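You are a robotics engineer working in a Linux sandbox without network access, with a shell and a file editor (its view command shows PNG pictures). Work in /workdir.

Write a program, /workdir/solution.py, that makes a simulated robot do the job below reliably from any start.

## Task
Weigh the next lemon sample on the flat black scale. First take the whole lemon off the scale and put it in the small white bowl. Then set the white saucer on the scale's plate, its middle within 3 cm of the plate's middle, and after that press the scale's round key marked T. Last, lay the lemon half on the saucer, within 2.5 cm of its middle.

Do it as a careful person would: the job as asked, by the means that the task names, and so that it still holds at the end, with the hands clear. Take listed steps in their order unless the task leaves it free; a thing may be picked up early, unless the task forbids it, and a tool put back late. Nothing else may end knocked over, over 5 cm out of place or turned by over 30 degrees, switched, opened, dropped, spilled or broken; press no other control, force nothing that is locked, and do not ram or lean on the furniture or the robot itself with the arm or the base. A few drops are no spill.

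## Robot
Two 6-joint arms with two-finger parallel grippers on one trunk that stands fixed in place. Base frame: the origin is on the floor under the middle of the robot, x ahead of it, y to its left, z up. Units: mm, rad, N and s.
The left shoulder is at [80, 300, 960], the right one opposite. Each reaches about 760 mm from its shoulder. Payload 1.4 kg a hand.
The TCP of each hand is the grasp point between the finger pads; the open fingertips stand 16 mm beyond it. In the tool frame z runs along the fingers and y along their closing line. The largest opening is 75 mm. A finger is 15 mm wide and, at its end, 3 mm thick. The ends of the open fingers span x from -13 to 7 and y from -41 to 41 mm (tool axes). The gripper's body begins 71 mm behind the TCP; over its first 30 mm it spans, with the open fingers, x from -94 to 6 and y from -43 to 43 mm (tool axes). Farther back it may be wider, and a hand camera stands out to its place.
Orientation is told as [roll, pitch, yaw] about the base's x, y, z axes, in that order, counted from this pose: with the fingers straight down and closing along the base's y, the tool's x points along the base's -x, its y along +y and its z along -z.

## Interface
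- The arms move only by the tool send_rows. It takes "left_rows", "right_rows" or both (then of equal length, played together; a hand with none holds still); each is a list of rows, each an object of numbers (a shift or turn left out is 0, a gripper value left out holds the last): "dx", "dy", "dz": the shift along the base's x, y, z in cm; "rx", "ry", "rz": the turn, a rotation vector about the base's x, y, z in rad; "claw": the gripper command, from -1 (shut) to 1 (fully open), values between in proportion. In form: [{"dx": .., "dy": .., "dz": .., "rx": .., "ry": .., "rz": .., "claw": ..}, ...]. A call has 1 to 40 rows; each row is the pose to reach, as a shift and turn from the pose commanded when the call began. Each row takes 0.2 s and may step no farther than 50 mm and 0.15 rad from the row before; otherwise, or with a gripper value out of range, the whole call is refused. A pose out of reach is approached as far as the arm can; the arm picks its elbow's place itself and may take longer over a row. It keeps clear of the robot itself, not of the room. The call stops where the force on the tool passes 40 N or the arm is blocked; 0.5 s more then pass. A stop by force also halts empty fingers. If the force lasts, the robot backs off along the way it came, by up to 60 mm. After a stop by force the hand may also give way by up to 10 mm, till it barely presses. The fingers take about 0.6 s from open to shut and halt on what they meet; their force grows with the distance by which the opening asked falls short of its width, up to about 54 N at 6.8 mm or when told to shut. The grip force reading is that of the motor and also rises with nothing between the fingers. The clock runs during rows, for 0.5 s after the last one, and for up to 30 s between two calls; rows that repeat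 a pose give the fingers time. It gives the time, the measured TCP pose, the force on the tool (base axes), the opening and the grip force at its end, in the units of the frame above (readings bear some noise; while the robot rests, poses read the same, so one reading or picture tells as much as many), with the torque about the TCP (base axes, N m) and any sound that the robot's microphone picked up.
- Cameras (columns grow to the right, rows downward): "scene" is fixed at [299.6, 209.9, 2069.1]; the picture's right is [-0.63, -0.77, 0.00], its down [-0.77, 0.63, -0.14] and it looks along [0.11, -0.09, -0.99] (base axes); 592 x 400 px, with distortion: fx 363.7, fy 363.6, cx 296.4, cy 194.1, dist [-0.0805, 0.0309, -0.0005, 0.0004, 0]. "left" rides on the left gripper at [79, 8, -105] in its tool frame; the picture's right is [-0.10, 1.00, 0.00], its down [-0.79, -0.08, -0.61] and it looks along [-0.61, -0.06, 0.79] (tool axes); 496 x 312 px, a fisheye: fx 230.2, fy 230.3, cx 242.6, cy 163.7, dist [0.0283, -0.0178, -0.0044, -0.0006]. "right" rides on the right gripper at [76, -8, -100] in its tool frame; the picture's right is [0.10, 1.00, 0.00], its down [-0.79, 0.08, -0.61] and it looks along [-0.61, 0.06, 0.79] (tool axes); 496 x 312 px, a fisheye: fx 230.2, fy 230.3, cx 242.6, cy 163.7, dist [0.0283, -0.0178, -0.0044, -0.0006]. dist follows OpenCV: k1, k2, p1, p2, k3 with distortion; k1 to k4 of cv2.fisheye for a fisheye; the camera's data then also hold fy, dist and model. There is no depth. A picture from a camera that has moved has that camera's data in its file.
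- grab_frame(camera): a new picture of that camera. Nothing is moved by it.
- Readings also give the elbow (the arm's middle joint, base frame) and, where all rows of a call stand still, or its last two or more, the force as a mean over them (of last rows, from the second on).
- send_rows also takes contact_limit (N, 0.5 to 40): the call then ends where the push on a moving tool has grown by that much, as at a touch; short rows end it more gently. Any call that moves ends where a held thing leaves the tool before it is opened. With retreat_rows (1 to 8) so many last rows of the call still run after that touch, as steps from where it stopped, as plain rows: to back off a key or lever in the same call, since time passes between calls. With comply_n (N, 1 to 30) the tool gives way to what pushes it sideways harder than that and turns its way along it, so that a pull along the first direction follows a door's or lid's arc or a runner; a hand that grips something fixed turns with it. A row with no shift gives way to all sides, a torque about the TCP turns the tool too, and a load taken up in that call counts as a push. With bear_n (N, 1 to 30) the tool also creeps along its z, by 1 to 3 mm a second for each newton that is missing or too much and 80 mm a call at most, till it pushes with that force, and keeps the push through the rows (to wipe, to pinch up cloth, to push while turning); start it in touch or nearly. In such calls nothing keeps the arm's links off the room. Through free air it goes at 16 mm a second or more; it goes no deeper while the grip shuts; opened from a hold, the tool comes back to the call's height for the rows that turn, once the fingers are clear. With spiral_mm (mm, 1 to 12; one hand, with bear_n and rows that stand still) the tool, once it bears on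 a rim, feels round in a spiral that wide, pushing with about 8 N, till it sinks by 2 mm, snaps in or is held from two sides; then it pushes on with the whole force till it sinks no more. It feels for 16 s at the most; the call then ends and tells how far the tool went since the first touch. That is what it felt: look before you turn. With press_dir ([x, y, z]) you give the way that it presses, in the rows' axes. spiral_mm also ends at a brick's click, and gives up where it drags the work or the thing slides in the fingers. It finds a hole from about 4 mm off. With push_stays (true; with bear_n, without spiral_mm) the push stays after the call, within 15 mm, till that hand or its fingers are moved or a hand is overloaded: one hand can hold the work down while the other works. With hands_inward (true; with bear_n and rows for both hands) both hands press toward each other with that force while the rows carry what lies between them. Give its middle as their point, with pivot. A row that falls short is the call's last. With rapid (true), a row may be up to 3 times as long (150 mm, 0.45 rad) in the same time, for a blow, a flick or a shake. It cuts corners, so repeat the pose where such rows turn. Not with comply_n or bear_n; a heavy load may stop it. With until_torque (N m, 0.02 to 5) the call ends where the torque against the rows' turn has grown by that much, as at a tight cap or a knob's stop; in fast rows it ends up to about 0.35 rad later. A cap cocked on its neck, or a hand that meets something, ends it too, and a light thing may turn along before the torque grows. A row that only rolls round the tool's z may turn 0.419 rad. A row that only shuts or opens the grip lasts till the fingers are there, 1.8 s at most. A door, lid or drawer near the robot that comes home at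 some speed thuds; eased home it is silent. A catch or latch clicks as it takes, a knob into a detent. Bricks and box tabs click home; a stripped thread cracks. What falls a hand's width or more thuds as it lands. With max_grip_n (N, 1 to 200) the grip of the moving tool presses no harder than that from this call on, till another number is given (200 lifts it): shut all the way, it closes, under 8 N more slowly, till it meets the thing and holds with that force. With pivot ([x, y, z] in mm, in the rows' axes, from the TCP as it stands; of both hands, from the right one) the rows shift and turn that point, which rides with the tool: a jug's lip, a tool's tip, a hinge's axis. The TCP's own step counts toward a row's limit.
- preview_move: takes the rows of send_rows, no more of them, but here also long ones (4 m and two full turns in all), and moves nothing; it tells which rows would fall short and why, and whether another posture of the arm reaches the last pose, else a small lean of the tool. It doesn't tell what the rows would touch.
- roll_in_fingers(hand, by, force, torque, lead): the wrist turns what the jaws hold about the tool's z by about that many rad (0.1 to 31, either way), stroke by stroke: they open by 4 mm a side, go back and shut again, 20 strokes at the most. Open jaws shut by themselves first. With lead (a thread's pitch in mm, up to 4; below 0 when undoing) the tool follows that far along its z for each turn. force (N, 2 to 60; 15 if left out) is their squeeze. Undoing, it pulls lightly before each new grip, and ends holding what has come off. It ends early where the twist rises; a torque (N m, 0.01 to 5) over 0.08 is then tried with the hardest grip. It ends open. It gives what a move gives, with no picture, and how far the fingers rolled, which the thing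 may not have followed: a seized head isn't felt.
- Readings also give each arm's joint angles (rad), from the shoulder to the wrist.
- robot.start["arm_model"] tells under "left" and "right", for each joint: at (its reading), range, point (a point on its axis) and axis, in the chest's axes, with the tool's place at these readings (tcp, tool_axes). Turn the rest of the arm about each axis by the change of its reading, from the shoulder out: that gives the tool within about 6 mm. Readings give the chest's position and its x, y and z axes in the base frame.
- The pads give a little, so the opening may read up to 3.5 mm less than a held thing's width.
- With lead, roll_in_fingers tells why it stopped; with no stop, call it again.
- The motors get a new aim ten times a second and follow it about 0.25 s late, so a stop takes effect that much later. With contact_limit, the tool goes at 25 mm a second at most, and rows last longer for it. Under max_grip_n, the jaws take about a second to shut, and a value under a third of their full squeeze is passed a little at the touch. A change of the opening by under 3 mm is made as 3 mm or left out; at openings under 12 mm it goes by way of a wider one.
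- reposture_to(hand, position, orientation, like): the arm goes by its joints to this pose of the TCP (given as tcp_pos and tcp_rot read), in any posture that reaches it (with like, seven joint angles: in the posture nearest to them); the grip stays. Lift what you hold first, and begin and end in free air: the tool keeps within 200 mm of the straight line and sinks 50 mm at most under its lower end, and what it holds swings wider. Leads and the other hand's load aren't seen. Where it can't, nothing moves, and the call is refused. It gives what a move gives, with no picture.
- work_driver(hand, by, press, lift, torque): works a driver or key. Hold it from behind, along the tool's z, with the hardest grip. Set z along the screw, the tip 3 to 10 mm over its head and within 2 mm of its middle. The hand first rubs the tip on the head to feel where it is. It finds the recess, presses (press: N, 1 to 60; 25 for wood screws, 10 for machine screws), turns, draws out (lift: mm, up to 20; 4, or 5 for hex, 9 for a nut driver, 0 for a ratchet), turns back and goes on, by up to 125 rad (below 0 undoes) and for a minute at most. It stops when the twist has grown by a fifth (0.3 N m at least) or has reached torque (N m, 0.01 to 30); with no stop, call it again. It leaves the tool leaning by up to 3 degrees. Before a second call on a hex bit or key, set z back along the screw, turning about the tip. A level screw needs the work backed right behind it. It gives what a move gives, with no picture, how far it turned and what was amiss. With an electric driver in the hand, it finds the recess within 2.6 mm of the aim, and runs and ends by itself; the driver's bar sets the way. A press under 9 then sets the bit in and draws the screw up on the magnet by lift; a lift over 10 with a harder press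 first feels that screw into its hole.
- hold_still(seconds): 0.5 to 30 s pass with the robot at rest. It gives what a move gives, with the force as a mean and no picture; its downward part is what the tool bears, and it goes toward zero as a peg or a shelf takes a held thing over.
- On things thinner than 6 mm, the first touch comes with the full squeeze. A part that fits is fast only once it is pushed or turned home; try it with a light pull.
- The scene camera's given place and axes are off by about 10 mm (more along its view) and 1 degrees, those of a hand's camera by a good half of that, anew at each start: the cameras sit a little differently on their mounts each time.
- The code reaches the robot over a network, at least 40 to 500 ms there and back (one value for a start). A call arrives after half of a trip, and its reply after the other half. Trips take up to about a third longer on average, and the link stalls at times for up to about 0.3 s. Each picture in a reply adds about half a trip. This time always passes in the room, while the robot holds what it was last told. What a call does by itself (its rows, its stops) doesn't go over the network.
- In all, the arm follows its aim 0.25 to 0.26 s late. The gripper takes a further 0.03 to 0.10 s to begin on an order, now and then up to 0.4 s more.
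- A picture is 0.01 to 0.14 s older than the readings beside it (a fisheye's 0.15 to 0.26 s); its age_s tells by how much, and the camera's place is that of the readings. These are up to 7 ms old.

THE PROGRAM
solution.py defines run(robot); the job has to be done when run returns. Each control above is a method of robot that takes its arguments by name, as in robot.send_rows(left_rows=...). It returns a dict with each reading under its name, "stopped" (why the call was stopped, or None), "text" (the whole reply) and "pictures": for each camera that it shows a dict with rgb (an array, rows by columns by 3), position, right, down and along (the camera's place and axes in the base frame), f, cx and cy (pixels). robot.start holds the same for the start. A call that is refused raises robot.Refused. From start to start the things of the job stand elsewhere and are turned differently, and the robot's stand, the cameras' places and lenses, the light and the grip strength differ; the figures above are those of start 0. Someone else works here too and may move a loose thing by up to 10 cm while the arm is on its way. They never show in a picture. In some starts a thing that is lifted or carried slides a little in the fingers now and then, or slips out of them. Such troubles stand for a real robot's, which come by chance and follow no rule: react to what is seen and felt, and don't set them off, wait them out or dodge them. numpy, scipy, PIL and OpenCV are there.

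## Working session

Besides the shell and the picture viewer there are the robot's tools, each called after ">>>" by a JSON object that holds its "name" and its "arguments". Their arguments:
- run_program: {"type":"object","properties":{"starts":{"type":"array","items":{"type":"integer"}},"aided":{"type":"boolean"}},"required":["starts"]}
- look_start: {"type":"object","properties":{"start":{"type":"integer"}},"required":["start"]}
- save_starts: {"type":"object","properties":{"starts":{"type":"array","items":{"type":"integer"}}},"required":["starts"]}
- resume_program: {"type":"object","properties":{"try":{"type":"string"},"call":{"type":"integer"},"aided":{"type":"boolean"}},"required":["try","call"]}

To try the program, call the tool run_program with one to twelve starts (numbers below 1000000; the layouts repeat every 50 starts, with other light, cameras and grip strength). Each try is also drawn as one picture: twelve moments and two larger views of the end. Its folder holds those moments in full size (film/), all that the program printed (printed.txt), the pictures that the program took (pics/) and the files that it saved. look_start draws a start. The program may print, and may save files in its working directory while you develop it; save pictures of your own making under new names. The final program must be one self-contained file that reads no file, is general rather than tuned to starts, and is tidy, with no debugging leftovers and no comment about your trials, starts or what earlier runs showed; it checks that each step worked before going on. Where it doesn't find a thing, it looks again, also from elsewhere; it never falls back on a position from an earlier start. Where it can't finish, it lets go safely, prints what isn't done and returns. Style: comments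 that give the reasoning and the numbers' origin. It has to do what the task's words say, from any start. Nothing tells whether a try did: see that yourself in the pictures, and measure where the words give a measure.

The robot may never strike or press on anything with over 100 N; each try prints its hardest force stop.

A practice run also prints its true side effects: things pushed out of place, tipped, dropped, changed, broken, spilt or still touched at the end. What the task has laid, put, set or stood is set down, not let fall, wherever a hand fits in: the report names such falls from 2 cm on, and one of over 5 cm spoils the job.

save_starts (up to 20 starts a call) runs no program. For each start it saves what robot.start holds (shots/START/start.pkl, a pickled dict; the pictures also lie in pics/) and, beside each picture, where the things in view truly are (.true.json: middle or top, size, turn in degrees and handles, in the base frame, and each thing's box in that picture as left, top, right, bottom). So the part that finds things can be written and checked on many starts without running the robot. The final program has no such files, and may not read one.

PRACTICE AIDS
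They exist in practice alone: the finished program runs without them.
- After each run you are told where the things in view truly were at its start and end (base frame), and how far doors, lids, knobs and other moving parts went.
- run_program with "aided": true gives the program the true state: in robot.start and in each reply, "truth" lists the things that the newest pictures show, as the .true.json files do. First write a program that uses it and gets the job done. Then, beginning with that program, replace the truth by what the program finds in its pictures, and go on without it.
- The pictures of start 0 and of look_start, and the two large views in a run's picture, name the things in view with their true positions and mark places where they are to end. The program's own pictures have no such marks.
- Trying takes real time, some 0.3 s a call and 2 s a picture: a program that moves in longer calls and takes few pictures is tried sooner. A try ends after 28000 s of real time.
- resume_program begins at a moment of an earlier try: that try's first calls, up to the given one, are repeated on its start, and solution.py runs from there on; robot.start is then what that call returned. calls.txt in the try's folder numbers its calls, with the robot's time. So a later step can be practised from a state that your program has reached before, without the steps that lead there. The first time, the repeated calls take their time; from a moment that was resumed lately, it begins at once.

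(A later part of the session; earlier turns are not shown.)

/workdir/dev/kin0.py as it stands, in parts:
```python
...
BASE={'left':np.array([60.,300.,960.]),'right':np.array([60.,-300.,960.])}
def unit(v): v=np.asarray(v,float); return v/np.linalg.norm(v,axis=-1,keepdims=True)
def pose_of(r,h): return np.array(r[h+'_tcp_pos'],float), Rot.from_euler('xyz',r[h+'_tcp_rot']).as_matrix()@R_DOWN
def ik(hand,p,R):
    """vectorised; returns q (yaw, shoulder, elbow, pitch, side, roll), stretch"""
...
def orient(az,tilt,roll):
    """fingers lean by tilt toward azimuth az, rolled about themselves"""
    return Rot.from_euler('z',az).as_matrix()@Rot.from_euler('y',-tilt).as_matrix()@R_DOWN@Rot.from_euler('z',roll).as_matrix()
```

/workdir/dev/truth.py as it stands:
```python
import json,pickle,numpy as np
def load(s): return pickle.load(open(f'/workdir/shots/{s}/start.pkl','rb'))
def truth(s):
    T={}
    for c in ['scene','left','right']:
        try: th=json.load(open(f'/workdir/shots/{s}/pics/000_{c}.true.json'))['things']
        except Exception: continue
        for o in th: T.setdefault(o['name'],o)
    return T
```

View /workdir/runs/004_start0/film.png

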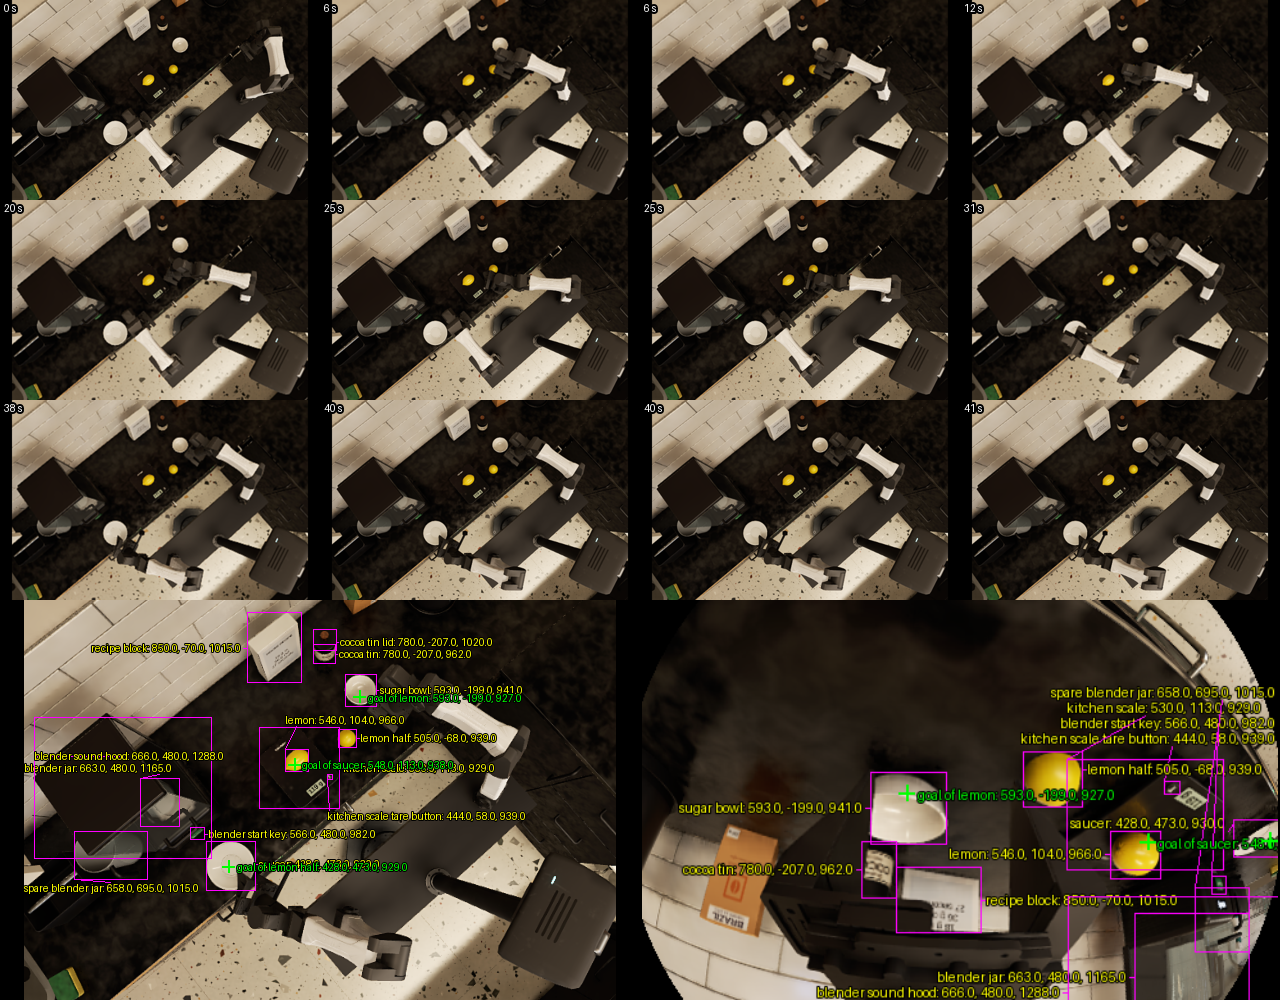

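View /workdir/v/a.png

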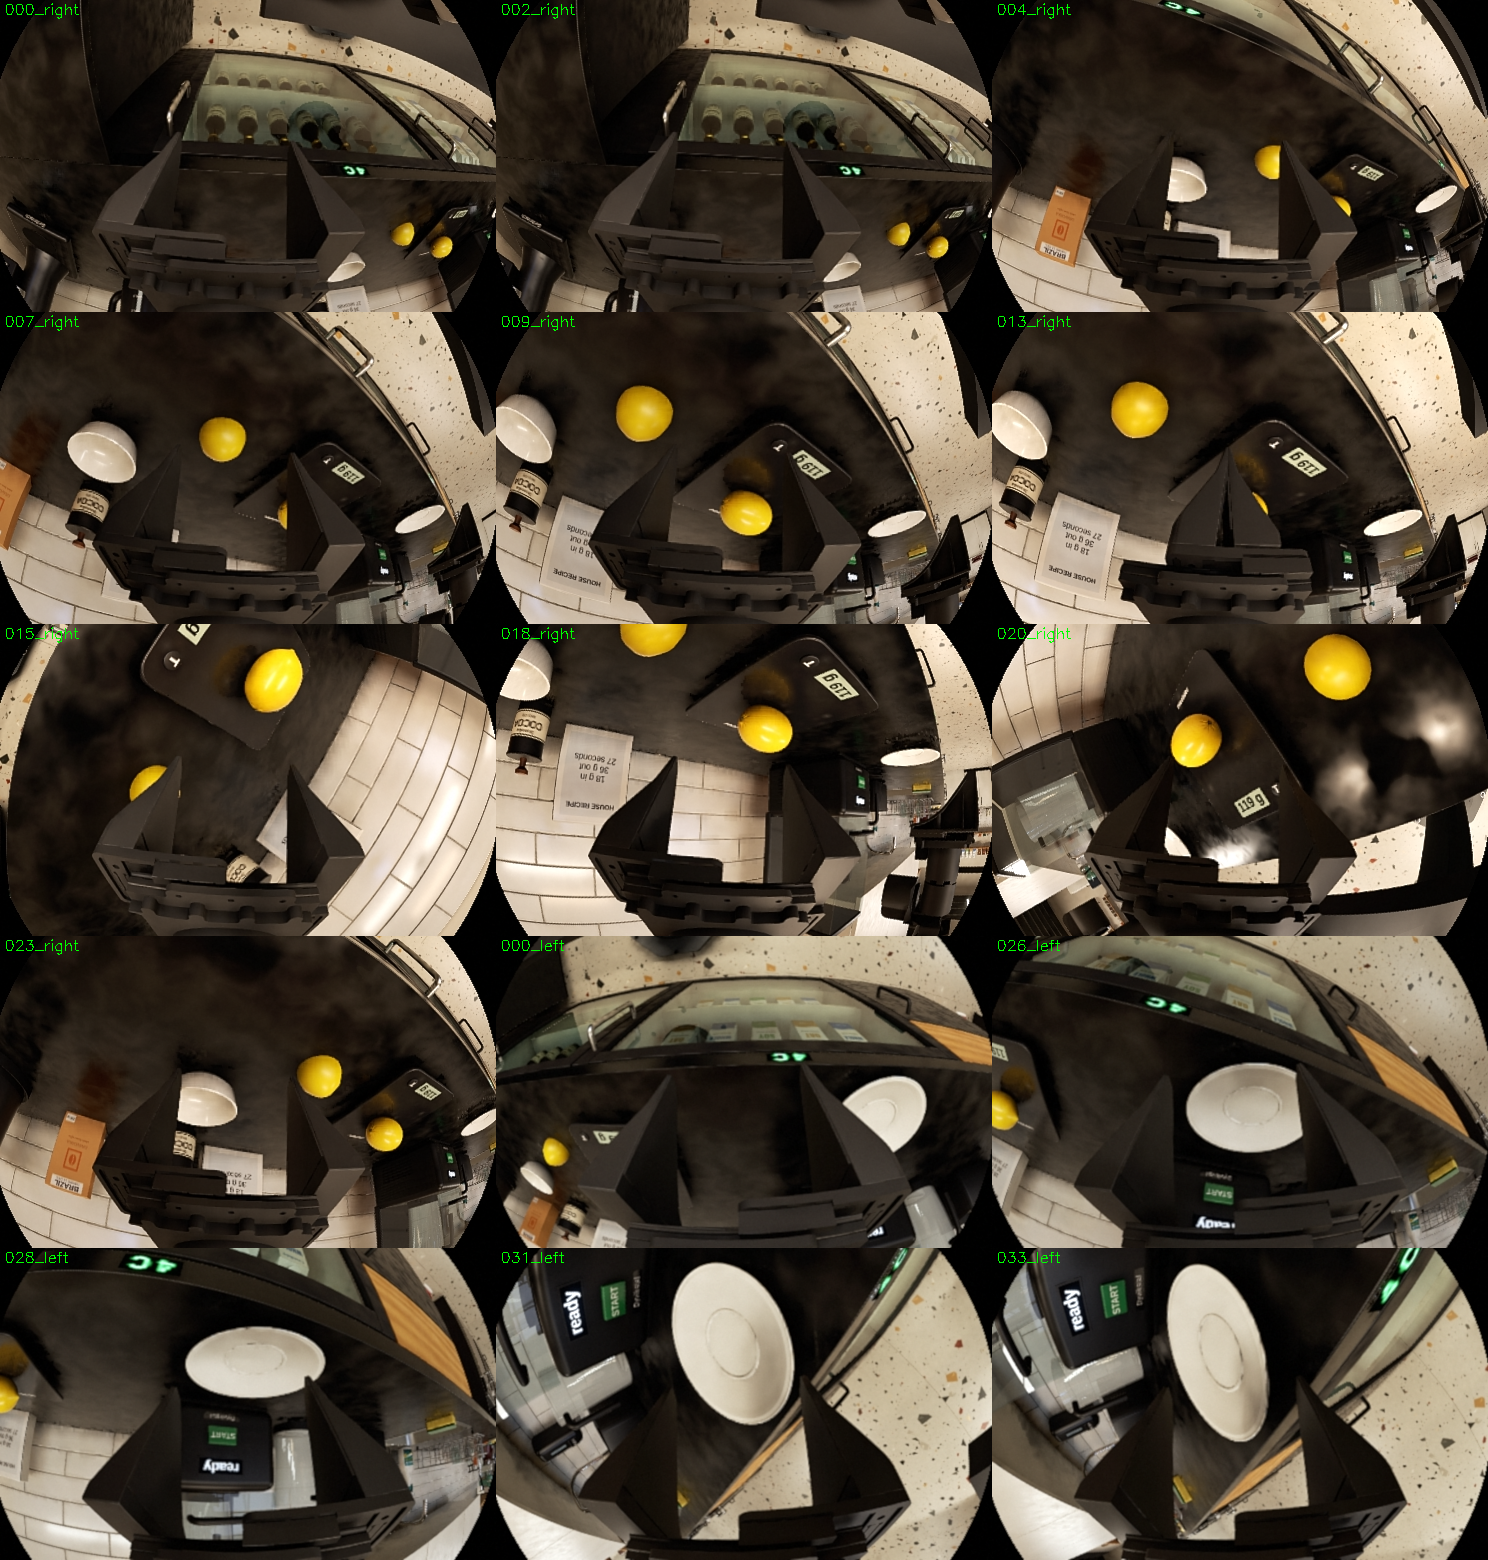

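```bash
cd /workdir; cat > dev/cam0.py <<'E'
import numpy as np,cv2
def cam_R(p): return np.stack([p['right'],p['down'],p['along']],1)
def proj_c(p,X):
    X=np.asarray(X,float); k=p['dist']
    if p['model']=='fisheye':
        r=np.hypot(X[...,0],X[...,1])+1e-12; t=np.arctan2(r,X[...,2]); t2=t*t
        s=t*(1+t2*(k[0]+t2*(k[1]+t2*(k[2]+t2*k[3]))))/r; x,y=X[...,0]*s,X[...,1]*s
    else:
        a,b=X[...,0]/X[...,2],X[...,1]/X[...,2]; r2=a*a+b*b; s=1+r2*(k[0]+r2*(k[1]+r2*k[4]))
        x=a*s+2*k[2]*a*b+k[3]*(r2+2*a*a); y=b*s+k[2]*(r2+2*b*b)+2*k[3]*a*b
    return np.stack([p['f']*x+p['cx'],p['fy']*y+p['cy']],-1)
def proj(p,X): return proj_c(p,(np.asarray(X,float)-p['position'])@cam_R(p))
E
python3 - <<'E'
import sys; sys.path.insert(0,'dev')
from truth import *; from kin0 import *; from cam0 import *
ims=[]
for s in (3,4,5,7,8,10):
  d=load(s)
  for h in('left','right'):
    p,R=pose_of(d,h); pic=d['pictures'][h]
    print(s,h,np.round((pic['position']-p)@R,1),np.round(pic['along']@R,3),np.round(pic['right']@R,3),pic['f'],pic['cx'],pic['cy'],pic['rgb'].shape,pic['model'],pic['dist'])
    im=(255*(pic['rgb'][:,:,::-1]/255.)**0.55).astype(np.uint8).copy()
    for y in(-37.5,37.5):
      for x in(-13,7):
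        u=proj(pic,p+R@[x,y,16]); cv2.circle(im,tuple(np.round(u).astype(int)),2,(0,0,255),-1)
    ims.append(im)
H=max(i.shape[0] for i in ims); W=max(i.shape[1] for i in ims)
ims=[cv2.copyMakeBorder(i,0,H-i.shape[0],0,W-i.shape[1],0) for i in ims]
cv2.imwrite('v/a.png',np.vstack([np.hstack(ims[i:i+3]) for i in range(0,12,3)]))
E
```

```text
3 left [  79.     7.7 -104.2] [-0.61 -0.06  0.79] [-0.098  0.995  0.   ] 230.2 242.6 163.7 (312, 496, 3) fisheye [ 0.0283 -0.0178 -0.0044 -0.0006]
3 right [  78.4   -7.5 -103.9] [-0.609  0.06   0.791] [ 0.097  0.995 -0.   ] 230.2 242.6 163.7 (312, 496, 3) fisheye [ 0.0283 -0.0178 -0.0044 -0.0006]
4 left [  79.5    7.4 -103.9] [-0.61  -0.058  0.791] [-0.095  0.996 -0.001] 230.2 242.6 163.7 (312, 496, 3) fisheye [ 0.0283 -0.0178 -0.0044 -0.0006]
4 right [  79.8   -8.5 -103.8] [-0.61   0.06   0.791] [0.099 0.995 0.001] 230.2 242.6 163.7 (312, 496, 3) fisheye [ 0.0283 -0.0178 -0.0044 -0.0006]
5 left [  80.1    8.1 -103.3] [-0.609 -0.06   0.791] [-0.097  0.995  0.   ] 230.2 242.6 163.7 (312, 496, 3) fisheye [ 0.0283 -0.0178 -0.0044 -0.0006]
5 right [  79.5   -7.  -104.1] [-0.609  0.06   0.791] [ 0.097  0.995 -0.001] 230.2 242.6 163.7 (312, 496, 3) fisheye [ 0.0283 -0.0178 -0.0044 -0.0006]
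7 left [  79.3    7.8 -104. ] [-0.608 -0.061  0.791] [-0.099  0.995  0.001] 230.2 242.6 163.7 (312, 496, 3) fisheye [ 0.0283 -0.0178 -0.0044 -0.0006]
7 right [  79.6   -7.  -103.7] [-0.608  0.059  0.792] [0.097 0.995 0.001] 230.2 242.6 163.7 (312, 496, 3) fisheye [ 0.0283 -0.0178 -0.0044 -0.0006]
8 left [  79.6    7.7 -104.2] [-0.609 -0.06   0.79 ] [-0.097  0.995  0.001] 230.2 242.6 163.7 (312, 496, 3) fisheye [ 0.0283 -0.0178 -0.0044 -0.0006]
8 right [  79.7   -7.7 -103.8] [-0.608  0.058  0.792] [0.097 0.995 0.002] 230.2 242.6 163.7 (312, 496, 3) fisheye [ 0.0283 -0.0178 -0.0044 -0.0006]
10 left [  79.4    7.9 -104.5] [-0.61  -0.059  0.79 ] [-0.097  0.995 -0.001] 230.2 242.6 163.7 (312, 496, 3) fisheye [ 0.0283 -0.0178 -0.0044 -0.0006]
10 right [  79.5   -8.1 -103.8] [-0.61   0.061  0.79 ] [ 0.098  0.995 -0.001] 230.2 242.6 163.7 (312, 496, 3) fisheye [ 0.0283 -0.0178 -0.0044 -0.0006]
```

View /workdir/v/a.png

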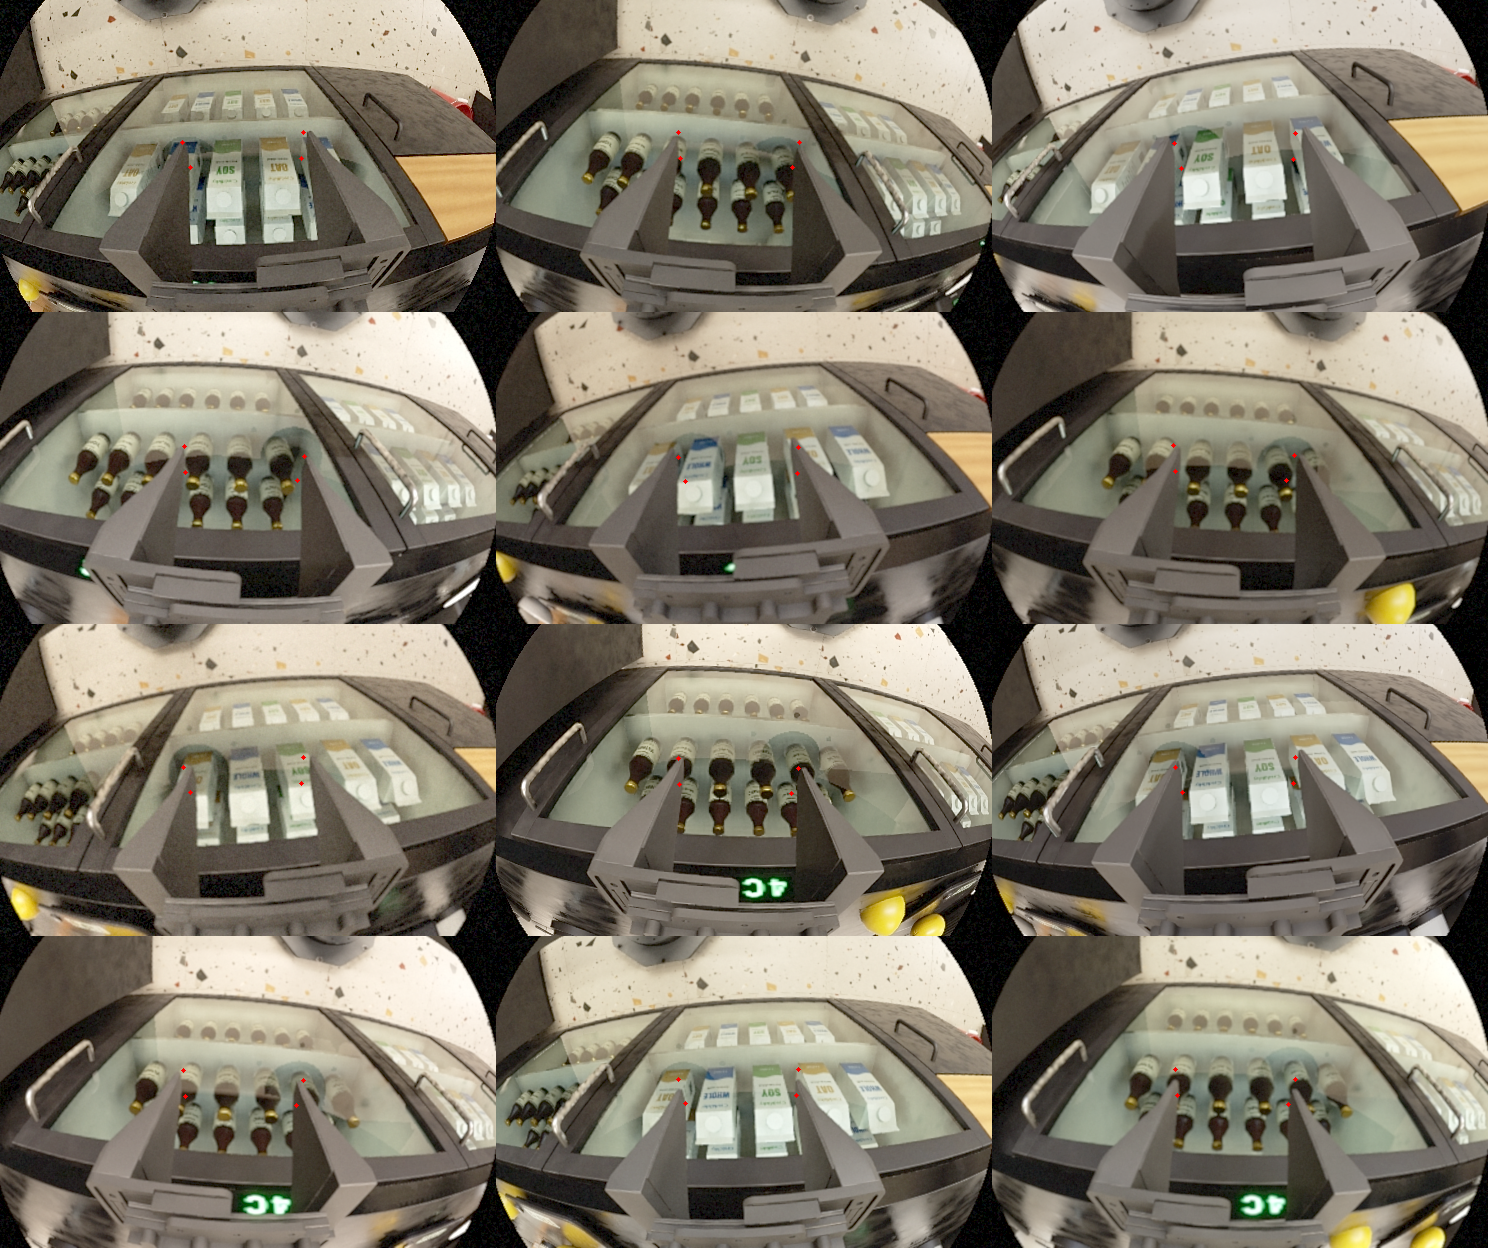

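```bash
cd /workdir; python3 - <<'E'
import cv2,numpy as np
def crop(f,x,y,w=170,h=130,s=3):
    im=cv2.imread('runs/004_start0/pics/'+f+'.png'); x=int(np.clip(x-w//2,0,496-w)); y=int(np.clip(y-h//2,0,312-h))
    im=(255*(im/255.)**0.7).astype(np.uint8)
    return cv2.resize(im[y:y+h,x:x+w],None,fx=s,fy=s,interpolation=cv2.INTER_CUBIC)
a=[crop('018_right',300,70),crop('015_right',220,60),crop('013_right',280,140),crop('007_right',110,140),crop('009_right',150,100),crop('033_left',225,120),crop('028_left',255,110),crop('020_right',230,140),crop('023_right',200,150)]
cv2.imwrite('v/a.png',np.vstack([np.hstack(a[i:i+3]) for i in (0,3,6)]))
E
```

```text
(no output)
```

View /workdir/v/a.png

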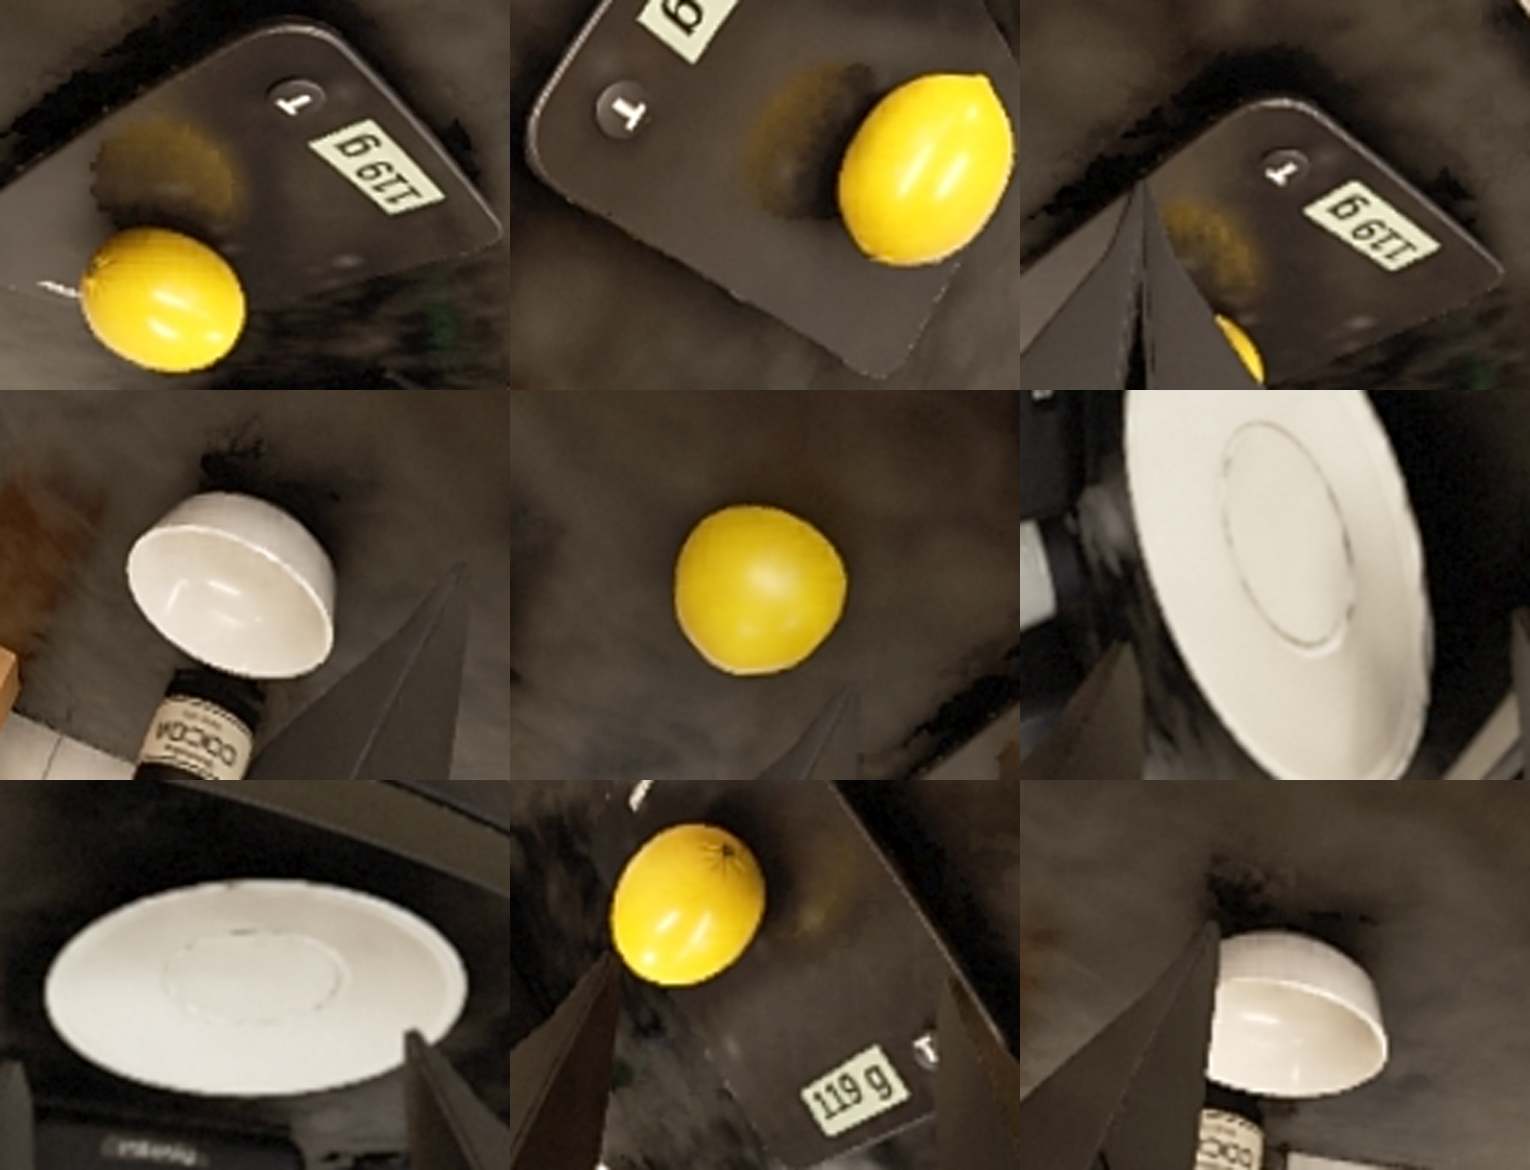

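```bash
cd /workdir; cat >> dev/kin0.py <<'E'
def fk(hand,q):
    yaw,sh,el,pit,side,roll=np.moveaxis(np.asarray(q,float)[...,None],-2,0)
    o=0*yaw; er=np.concatenate([np.cos(yaw),np.sin(yaw),o],-1); ey=np.concatenate([-np.sin(yaw),np.cos(yaw),o],-1); ez=np.array([0,0,1.])
    dr=lambda a: np.sin(a)*er+np.cos(a)*ez
    tot=sh+el+pit
    W=BASE[hand]+20*er+264*dr(sh)+252.24*dr(sh+el-0.2402)+73.9*dr(tot)
    z=np.cos(side)*dr(tot)+np.sin(side)*ey; x0=dr(tot+np.pi/2)
    x=np.cos(roll)*x0+np.sin(roll)*np.cross(z,x0)
    return W+166.5*z+43.7*x, np.stack([x,np.cross(z,x),z],-1)
def feasible(hand,p,R,m=0.05):
    q,d=ik(hand,p,R)
    return (d<508)&(d>150)&(np.abs(q[...,3])<1.536-m)&(np.abs(q[...,4])<1.536-m)&(np.abs(q[...,5])<2.059-m)
E
cat > dev/mv0.py <<'E'
class Arm:
    def __init__(s,robot):
        s.r=robot; s.last=robot.start; s.log=[]; s.cmd={h:pose_of(s.last,h) for h in BASE}
    def pose(s,h): return pose_of(s.last,h)
    def go(s,h,p,R,claw=None,step=30.,hold=1,**kw):
        p0,R0=s.cmd[h]; q0=ik(h,p0,R0)[0]; q1=ik(h,p,R)[0]
        d=np.asarray(p)-p0
        n=int(max(1,np.ceil(np.linalg.norm(d)/step),np.ceil(np.abs(q1-q0).sum()/0.15)))
        rows=[]
        for i in list(range(1,n+1))+[n]*hold:
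            pi,Ri=fk(h,q0+(q1-q0)*i/n)
            a=(pi-p0)/10; b=Rot.from_matrix(Ri@R0.T).as_rotvec()
            row=dict(dx=a[0],dy=a[1],dz=a[2],rx=b[0],ry=b[1],rz=b[2])
            if claw is not None: row['claw']=claw
            rows.append({k:float(v) for k,v in row.items()})
        s.last=s.r.send_rows(**{h+'_rows':rows},**kw)
        s.cmd[h]=(pi,Ri)
        p1,R1=s.pose(h)
        extra=[l for l in s.last['text'].split('\n') if 'reach' in l or 'short' in l]
        if extra or s.last['stopped']: print('go',h,np.round(p),'err',np.round(p1-p,1),s.last['stopped'],extra)
        s.log.append(dict(tag='go',hand=h,cmd=(pi,Ri),read={k:v for k,v in s.last.items() if k not in('pictures','truth')}))
        return s.last
    def snap(s,c,tag=''):
        r=s.r.grab_frame(camera=c)
        s.log.append(dict(tag=tag,cam=c,pic=r['pictures'][c],read={k:v for k,v in s.last.items() if k not in('pictures','truth')},truth=r.get('truth')))
        return r
    def save(s): pickle.dump(s.log,open('log.pkl','wb'))
def tr(robot,name):
    for o in robot.start['truth']:
        if o['name']==name: return np.array(o.get('centre') or o.get('top'))
E
cat > dev/ex2.py <<'E'
def run(robot):
    A=Arm(robot); d=np.radians; rng=np.random.default_rng(int(robot.start['pictures']['scene']['f']))
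    lem=tr(robot,'lemon'); sau=tr(robot,'saucer'); half=tr(robot,'lemon half'); bowl=tr(robot,'sugar bowl'); key=tr(robot,'kitchen scale tare button')
    for h in BASE:
        p,R=A.pose(h); A.go(h,[290,p[1],1040],orient(0,d(10),0))
    for h,targets in (('right',[bowl,half,key,lem,key,half]),('left',[sau,key,lem,key,sau])):
        b=BASE[h]
        A.go(h,[380,b[1]*0.8,1120],orient(0,d(55),0))
        for c in (1,0,-1,1):
            A.go(h,[380,b[1]*0.8,1120],orient(0,d(55),0),claw=c,hold=4); A.snap(h,'cal')
        for t in targets:
            for k in range(3):
                for _ in range(3000):
                    az=np.arctan2(*(t-b)[1::-1])+rng.uniform(-.5,.5); R=orient(az,rng.uniform(.1,1.),rng.uniform(-1.7,1.7))
                    p=t-R@[rng.uniform(-10,60),rng.uniform(-30,30),rng.uniform(60,130)]
                    low=min((p+R@v)[2] for v in ([0,40,16],[0,-40,16],[100,0,-105],[0,60,-70],[0,-60,-70]))
                    if feasible(h,p,R) and low>1015 and abs(p[1]-b[1])<330: break
                else: continue
                A.go(h,p,R,hold=2); A.snap(h,'obj')
        A.go(h,[290,b[1],1040],orient(0,d(10),0))
    A.save()
E
cat dev/kin0.py dev/mv0.py dev/ex2.py > solution.py
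```

```text
(no output)
```

>>> {"name": "run_program", "arguments": {"starts": [8,16,23], "aided": true}}

```text
start 8: the program ran to its end; ended at 185 s after 88 calls; force stops 0; side effects: none; picture: runs/005_start8/film.png
truly, at the start (base frame, mm): lemon middle [596.0, -9.0, 966.0]; sugar bowl middle [655.0, -291.0, 941.0], turned -118.0 degrees; saucer middle [541.0, 224.0, 930.0], turned -27.0 degrees; kitchen scale pan top [598.0, 0.0, 938.0], turned -90.0 degrees; kitchen scale tare button middle [494.0, -55.0, 939.0], slid to -0.0 (shut 0.0, open 2.0); lemon half middle [538.0, -235.0, 939.0], turned 66.0 degrees; blender start key middle [616.0, 480.0, 982.0], slid to -0.0 (shut 0.0, open 4.0); soy drink carton middle [522.0, 349.0, 602.0], turned -90.0 degrees; whole milk carton middle [522.0, 237.0, 602.0], turned -89.0 degrees; cold brew bottle middle [523.0, -316.0, 573.0], turned -91.0 degrees; oat drink carton middle [520.0, 461.0, 602.0], turned -91.0 degrees; cold brew bottle middle [522.0, -224.0, 573.0], turned -89.0 degrees; oat drink carton middle [520.0, 126.0, 602.0], turned -91.0 degrees; cold brew bottle middle [523.0, -410.0, 573.0], turned -89.0 degrees; kitchen scale middle [580.0, 0.0, 929.0], turned -90.0 degrees; bottle fridge door middle [410.0, -272.0, 490.0], turned to 0.0 degrees (shut 0.0, open 100.0)
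truly, at the end (base frame, mm): lemon middle [596.0, -9.0, 966.0]; sugar bowl middle [655.0, -291.0, 941.0], turned -118.0 degrees; saucer middle [541.0, 224.0, 930.0], turned -27.0 degrees; kitchen scale pan top [598.0, 0.0, 938.0], turned -90.0 degrees; kitchen scale tare button middle [494.0, -55.0, 939.0], slid to -0.0 (shut 0.0, open 2.0); lemon half middle [521.0, -316.0, 939.0], turned 67.0 degrees; blender start key middle [616.0, 480.0, 982.0], slid to -0.0 (shut 0.0, open 4.0); kitchen scale middle [580.0, 0.0, 929.0], turned -90.0 degrees
truly, parts that move: kitchen scale tare button slides from 0 (shut) to 2 (open) mm: -0 at the start, -0 to -0 on the way, -0 at the end; blender start key slides from 0 (shut) to 4 (open) mm: -0 at the start, -0 to -0 on the way, -0 at the end; bottle fridge door turns from 0 (shut) to 100 (open) degrees: 0 at the start, 0 to 0 on the way, 0 at the end; kettle lid turns from 0 (shut) to 82 (open) degrees: -0 at the start, -0 to -0 on the way, -0 at the end; kettle switch turns from 0 (shut) to 14 (open) degrees: 0 at the start, 0 to 0 on the way, 0 at the end; blender sound hood turns from 0 (shut) to 95 (open) degrees: -0 at the start, -0 to -0 on the way, -0 at the end

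start 16: the program ran to its end; ended at 167 s after 88 calls; force stops 0; side effects: none; picture: runs/005_start16/film.png
truly, at the start (base frame, mm): lemon middle [555.0, -9.0, 966.0]; sugar bowl middle [559.0, -283.0, 941.0], turned -19.0 degrees; saucer middle [534.0, 358.0, 930.0], turned -129.0 degrees; kitchen scale pan top [557.0, 0.0, 938.0], turned -90.0 degrees; kitchen scale tare button middle [453.0, -55.0, 939.0], slid to -0.0 (shut 0.0, open 2.0); lemon half middle [604.0, -176.0, 939.0], turned 93.0 degrees; blender start key middle [616.0, 430.0, 982.0], slid to -0.0 (shut 0.0, open 4.0); soy drink carton middle [522.0, 299.0, 602.0], turned -90.0 degrees; kitchen scale middle [539.0, 0.0, 929.0], turned -90.0 degrees; oat drink carton middle [520.0, 411.0, 602.0], turned -91.0 degrees; whole milk carton middle [522.0, 187.0, 602.0], turned -89.0 degrees; cold brew bottle middle [522.0, -274.0, 573.0], turned -89.0 degrees; cold brew bottle middle [523.0, -366.0, 573.0], turned -91.0 degrees; bottle fridge door middle [410.0, -322.0, 490.0], turned to 0.0 degrees (shut 0.0, open 100.0); milk fridge door middle [410.0, 298.0, 490.0], turned to 0.0 degrees (shut 0.0, open 100.0); cold brew bottle middle [522.0, -181.0, 573.0], turned -93.0 degrees
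truly, at the end (base frame, mm): lemon middle [555.0, -9.0, 966.0]; sugar bowl middle [559.0, -283.0, 941.0], turned -19.0 degrees; saucer middle [534.0, 358.0, 930.0], turned -129.0 degrees; kitchen scale pan top [557.0, 0.0, 938.0], turned -90.0 degrees; kitchen scale tare button middle [453.0, -55.0, 939.0], slid to -0.0 (shut 0.0, open 2.0); lemon half middle [604.0, -176.0, 939.0], turned 93.0 degrees; blender start key middle [616.0, 430.0, 982.0], slid to -0.0 (shut 0.0, open 4.0); kitchen scale middle [539.0, 0.0, 929.0], turned -90.0 degrees
truly, parts that move: kitchen scale tare button slides from 0 (shut) to 2 (open) mm: -0 at the start, -0 to -0 on the way, -0 at the end; blender start key slides from 0 (shut) to 4 (open) mm: -0 at the start, -0 to -0 on the way, -0 at the end; bottle fridge door turns from 0 (shut) to 100 (open) degrees: 0 at the start, 0 to 0 on the way, 0 at the end; milk fridge door turns from 0 (shut) to 100 (open) degrees: 0 at the start, 0 to 0 on the way, 0 at the end; kettle lid turns from 0 (shut) to 82 (open) degrees: -0 at the start, -0 to -0 on the way, -0 at the end; blender sound hood turns from 0 (shut) to 95 (open) degrees: -0 at the start, -0 to -0 on the way, -0 at the end

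start 23: the program ran to its end; ended at 181 s after 88 calls; force stops 0; side effects: none; picture: runs/005_start23/film.png
truly, at the start (base frame, mm): lemon middle [543.0, -9.0, 966.0]; sugar bowl middle [606.0, -342.0, 941.0], turned -44.0 degrees; saucer middle [523.0, 257.0, 930.0], turned -71.0 degrees; kitchen scale pan top [545.0, 0.0, 938.0], turned -90.0 degrees; kitchen scale tare button middle [441.0, -55.0, 939.0], slid to -0.0 (shut 0.0, open 2.0); lemon half middle [459.0, -204.0, 939.0], turned 31.0 degrees; blender start key middle [616.0, 430.0, 982.0], slid to -0.0 (shut 0.0, open 4.0); soy drink carton middle [522.0, 299.0, 602.0], turned -90.0 degrees; kitchen scale middle [527.0, 0.0, 929.0], turned -90.0 degrees; oat drink carton middle [520.0, 411.0, 602.0], turned -91.0 degrees; whole milk carton middle [522.0, 187.0, 602.0], turned -89.0 degrees; cold brew bottle middle [522.0, -274.0, 573.0], turned -89.0 degrees; cold brew bottle middle [523.0, -366.0, 573.0], turned -91.0 degrees; bottle fridge door middle [410.0, -322.0, 490.0], turned to 0.0 degrees (shut 0.0, open 100.0); milk fridge door middle [410.0, 298.0, 490.0], turned to 0.0 degrees (shut 0.0, open 100.0); cold brew bottle middle [522.0, -181.0, 573.0], turned -93.0 degrees
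truly, at the end (base frame, mm): lemon middle [543.0, -9.0, 966.0]; sugar bowl middle [606.0, -342.0, 941.0], turned -44.0 degrees; saucer middle [523.0, 257.0, 930.0], turned -71.0 degrees; kitchen scale pan top [545.0, 0.0, 938.0], turned -90.0 degrees; kitchen scale tare button middle [441.0, -55.0, 939.0], slid to -0.0 (shut 0.0, open 2.0); lemon half middle [459.0, -204.0, 939.0], turned 31.0 degrees; blender start key middle [616.0, 430.0, 982.0], slid to -0.0 (shut 0.0, open 4.0); kitchen scale middle [527.0, 0.0, 929.0], turned -90.0 degrees
truly, parts that move: kitchen scale tare button slides from 0 (shut) to 2 (open) mm: -0 at the start, -0 to -0 on the way, -0 at the end; blender start key slides from 0 (shut) to 4 (open) mm: -0 at the start, -0 to -0 on the way, -0 at the end; bottle fridge door turns from 0 (shut) to 100 (open) degrees: 0 at the start, 0 to 0 on the way, 0 at the end; milk fridge door turns from 0 (shut) to 100 (open) degrees: 0 at the start, 0 to 0 on the way, 0 at the end; kettle lid turns from 0 (shut) to 82 (open) degrees: -0 at the start, -0 to -0 on the way, -0 at the end; kettle switch turns from 0 (shut) to 14 (open) degrees: 0 at the start, 0 to 0 on the way, 0 at the end; blender sound hood turns from 0 (shut) to 95 (open) degrees: -0 at the start, -0 to -0 on the way, -0 at the end
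```

```bash
cd /workdir; python3 - <<'E'
import pickle,cv2,numpy as np
rows=[]
for s in (8,16,23):
    L=[e for e in pickle.load(open(f'runs/005_start{s}/log.pkl','rb')) if e['tag']=='cal']
    print([ (e['cam'],e['read'][e['cam']+'_finger_gap']) for e in L])
    rows.append(np.hstack([(255*(L[i]['pic']['rgb'][:,:,::-1]/255.)**.7).astype(np.uint8) for i in (0,2,4)]))
cv2.imwrite('v/a.png',np.vstack(rows))
E
```

```text
[('right', 75.0), ('right', 38.1), ('right', 0.0), ('right', 75.0), ('left', 75.0), ('left', 38.1), ('left', 0.0), ('left', 74.5)]
[('right', 75.0), ('right', 38.1), ('right', 0.0), ('right', 75.0), ('left', 75.0), ('left', 38.1), ('left', 0.0), ('left', 75.0)]
[('right', 75.0), ('right', 38.0), ('right', 0.0), ('right', 75.0), ('left', 75.0), ('left', 38.0), ('left', 0.0), ('left', 74.6)]
```

View /workdir/v/a.png

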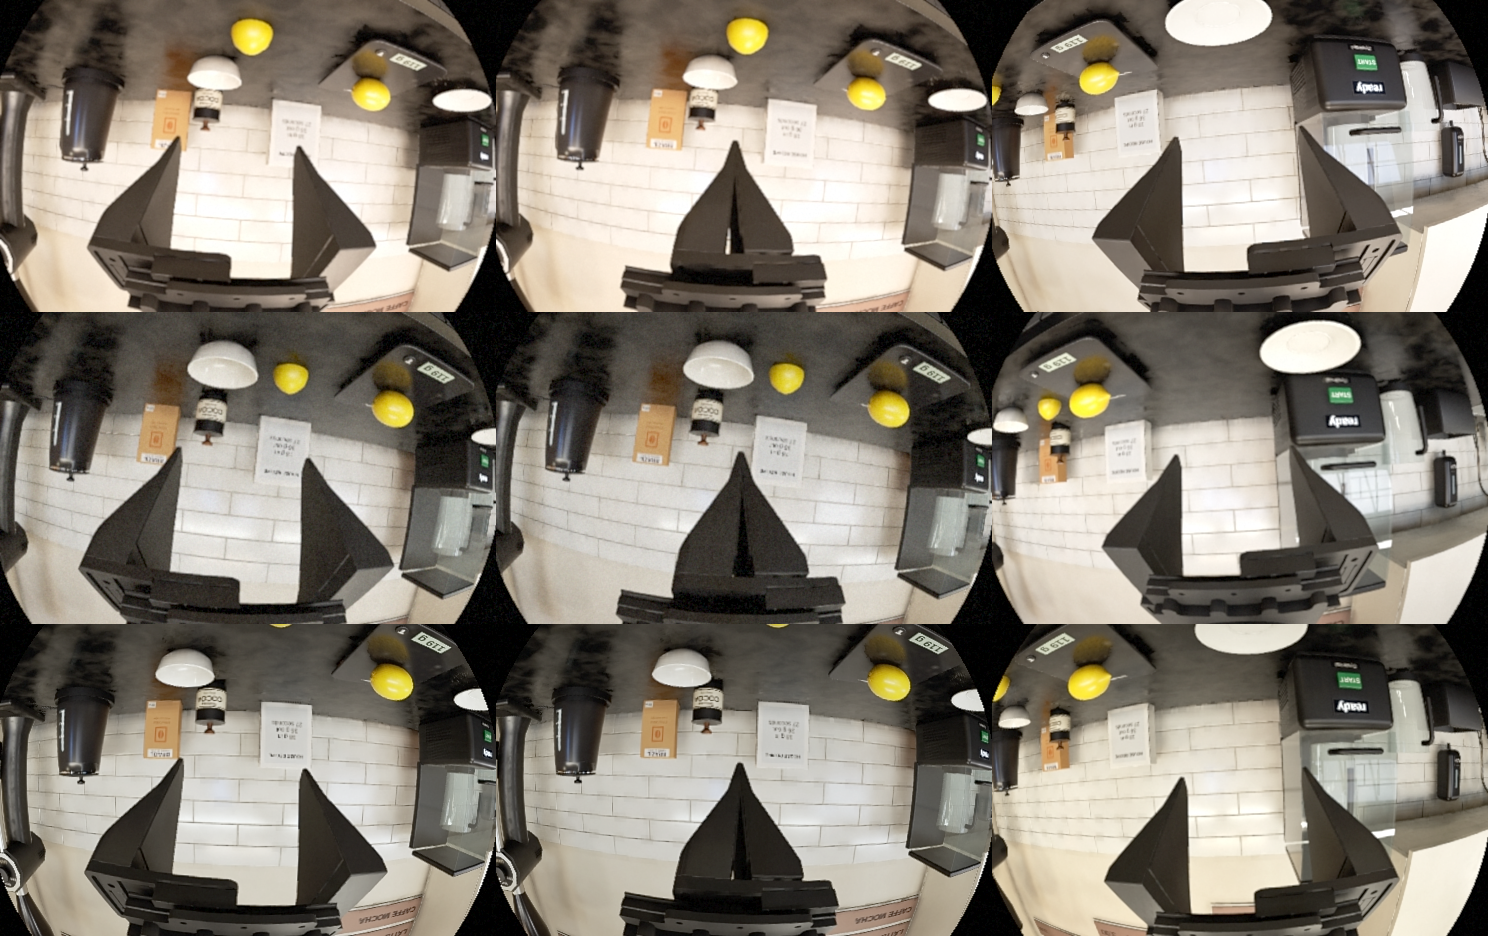

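```bash
cd /workdir; cat >> dev/cam0.py <<'E'
def rays_c(p,uv):
    uv=np.asarray(uv,float).reshape(-1,1,2); K=np.array([[p['f'],0,p['cx']],[0,p['fy'],p['cy']],[0,0,1.]])
    if p['model']=='fisheye':
        x=(uv[:,0,0]-p['cx'])/p['f']; y=(uv[:,0,1]-p['cy'])/p['fy']; td=np.hypot(x,y)+1e-12; t=td.copy(); k=p['dist']
        for _ in range(12):
            t2=t*t; t=td/(1+t2*(k[0]+t2*(k[1]+t2*(k[2]+t2*k[3]))))
        return np.stack([x/td*np.sin(t),y/td*np.sin(t),np.cos(t)],-1)
    n=cv2.undistortPoints(uv,K,np.asarray(p['dist']))[:,0]; d=np.c_[n,np.ones(len(n))]
    return d/np.linalg.norm(d,axis=1,keepdims=True)
E
cat > dev/fing.py <<'E'
import sys; sys.path.insert(0,'dev')
from kin0 import *; from cam0 import *
from scipy.optimize import least_squares
from scipy.ndimage import map_coordinates
V=[]
for s in (8,16,23):
    for e in pickle.load(open(f'runs/005_start{s}/log.pkl','rb')):
        if e['tag']!='cal': continue
        h=e['cam']; p,R=pose_of(e['read'],h); pic=e['pic']
        V.append(dict(k=(s,h),pic=pic,g=e['read'][h+'_finger_gap'],C=(pic['position']-p)@R,Rc=R.T@cam_R(pic),im=pic['rgb'].astype(float).max(2)))
keys=sorted({v['k'] for v in V})
for k in keys:
    print(k,[np.round(v['C'],1) for v in V if v['k']==k][:2])
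# outline of the +y finger, y counted from the half opening
inner=np.array([[4,0,14.],[-8,0,0],[-25,0,-22],[-45,0,-45]])
outer=np.array([[7,3,14.],[7,7,0],[7,12,-15],[7,19,-30],[7,22,-45],[7,25,-60]])
tip=np.array([[6,1.5,16.]])
def unpack(x):
    i=inner.copy(); i[:,:2]+=x[:8].reshape(4,2); o=outer.copy(); o[:,:2]+=x[8:20].reshape(6,2); t=tip+[x[20],0,0]
    return i,o,t,{k:x[21+6*j:27+6*j] for j,k in enumerate(keys)}
def dense(P,n=5): return np.vstack([P[i]+(P[i+1]-P[i])*np.linspace(0.1,.9,n)[:,None] for i in range(len(P)-1)])
def pr(v,c,P,sg):
    X=(P+[0,v['g']/2,0])*[1,sg,1]
    return proj_c(v['pic'],(X-v['C']-c[:3])@Rot.from_rotvec(c[3:]).as_matrix()@v['Rc'])
def pts(x):
    i,o,t,cs=unpack(x); out=[]
    for v in V:
        for sg in(-1,1):
            for P,side in((i,-1),(o,1),(t,0)):
                if side==-1 and v['g']<20: continue
                if side==0:
                    u=pr(v,cs[v['k']],P,sg); d=u-pr(v,cs[v['k']],P+[-2,1,-5],sg); n=unit(d)
                else:
                    D=dense(P); u=pr(v,cs[v['k']],D,sg); tt=unit(np.gradient(u,axis=0)); n=np.c_[tt[:,1],-tt[:,0]]; n*=np.sign(n[:,:1]*side*sg)
                out.append((v,u,n))
    return out
x=np.zeros(21+6*len(keys))
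for rng in(25,14,8,5,3,3):
    obs=[]
    for v,u,n in pts(x):
        t=np.arange(-rng,rng+.01,.25); S=u[:,None]+n[:,None]*t[:,None]
        f=lambda o:map_coordinates(v['im'],[(S+n[:,None]*o)[...,1],(S+n[:,None]*o)[...,0]],order=1)
        g=f(1.)-f(-1.); j=g.argmax(1); obs.append((u+n*t[j][:,None],n,g.max(1)>35))
    def res(x):
        r=[np.sum((u-o)*n,1)*w*(3 if len(u)==1 else 1) for (v,u,_),(o,n,w) in zip(pts(x),obs)]
        c=x[21:].reshape(-1,6)
        return np.concatenate(r+[(c/[4,4,4,.008,.008,.008]).ravel(),x[:21]/30])
    sol=least_squares(res,x,loss='soft_l1',f_scale=.7,max_nfev=15,x_scale='jac'); x=sol.x; print(rng,np.median(np.abs(sol.fun)),np.mean(np.abs(sol.fun)>1))
i,o,t,cs=unpack(x); np.set_printoptions(precision=1,suppress=True); print(i,o,t)
for k in keys: print(k,cs[k][:3],np.degrees(cs[k][3:]))
ims=[]
for v in V[:3]+V[4:5]:
    im=cv2.resize(v['pic']['rgb'][110:300,60:420,::-1],None,fx=2,fy=2)
    for w,u,n in pts(x):
        if w is v:
            for a in u: cv2.circle(im,tuple(np.round((a-[60,110]+.5)*2-.5).astype(int)),1,(0,0,255),-1)
    ims.append(im)
cv2.imwrite('v/a.png',np.vstack([np.hstack(ims[:2]),np.hstack(ims[2:])]))
E
time python3 dev/fing.py
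```

```text
(8, 'left') [array([  79.5,    7.5, -104.6]), array([  79.5,    7.6, -104.6])]
(8, 'right') [array([  80.5,   -8. , -104.9]), array([  80.7,   -8. , -105. ])]
(16, 'left') [array([  80. ,    7.9, -104.6]), array([  80. ,    7.8, -104.6])]
(16, 'right') [array([  80.6,   -8.6, -104.8]), array([  80.6,   -8.5, -104.8])]
(23, 'left') [array([  79.8,    7.5, -104.6]), array([  79.7,    7.6, -104.7])]
(23, 'right') [array([  80.5,   -8.8, -104.4]), array([  80.3,   -8.6, -104.3])]
25 0.5546387973208002 0.2704607046070461
14 0.33574625159900373 0.10894308943089431
8 0.33208021151603706 0.1111111111111111
5 0.32381843258934373 0.13279132791327913
3 0.26462859302575004 0.08184281842818428
3 0.250350841996595 0.07750677506775068
[[-13.4  -0.4  14. ]
 [-27.2   0.7   0. ]
 [-47.5   2.2 -22. ]
 [-58.9   0.5 -45. ]] [[  8.4   3.3  14. ]
 [  7.7   5.7   0. ]
 [  8.5  10.6 -15. ]
 [  8.   17.7 -30. ]
 [  8.7  22.7 -45. ]
 [  5.6  23.4 -60. ]] [[12.2  1.5 16. ]]
(8, 'left') [-5.1 -2.6  7.8] [-0.1  0.3  0. ]
(8, 'right') [3.3 1.9 8. ] [-0.5 -0.5  0. ]
(16, 'left') [ 3.8 -0.7  0.2] [-0.3  0.1 -0.6]
(16, 'right') [-3.3 -0.4 15.3] [-0.4 -0.2 -0.2]
(23, 'left') [ 3.8 -4.5 10.8] [0.  0.8 0. ]
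(23, 'right') [-1.4  0.7 10. ] [-0.2  0.1 -0. ]
real	0m38.766s
user	0m43.555s
sys	0m0.145s
```

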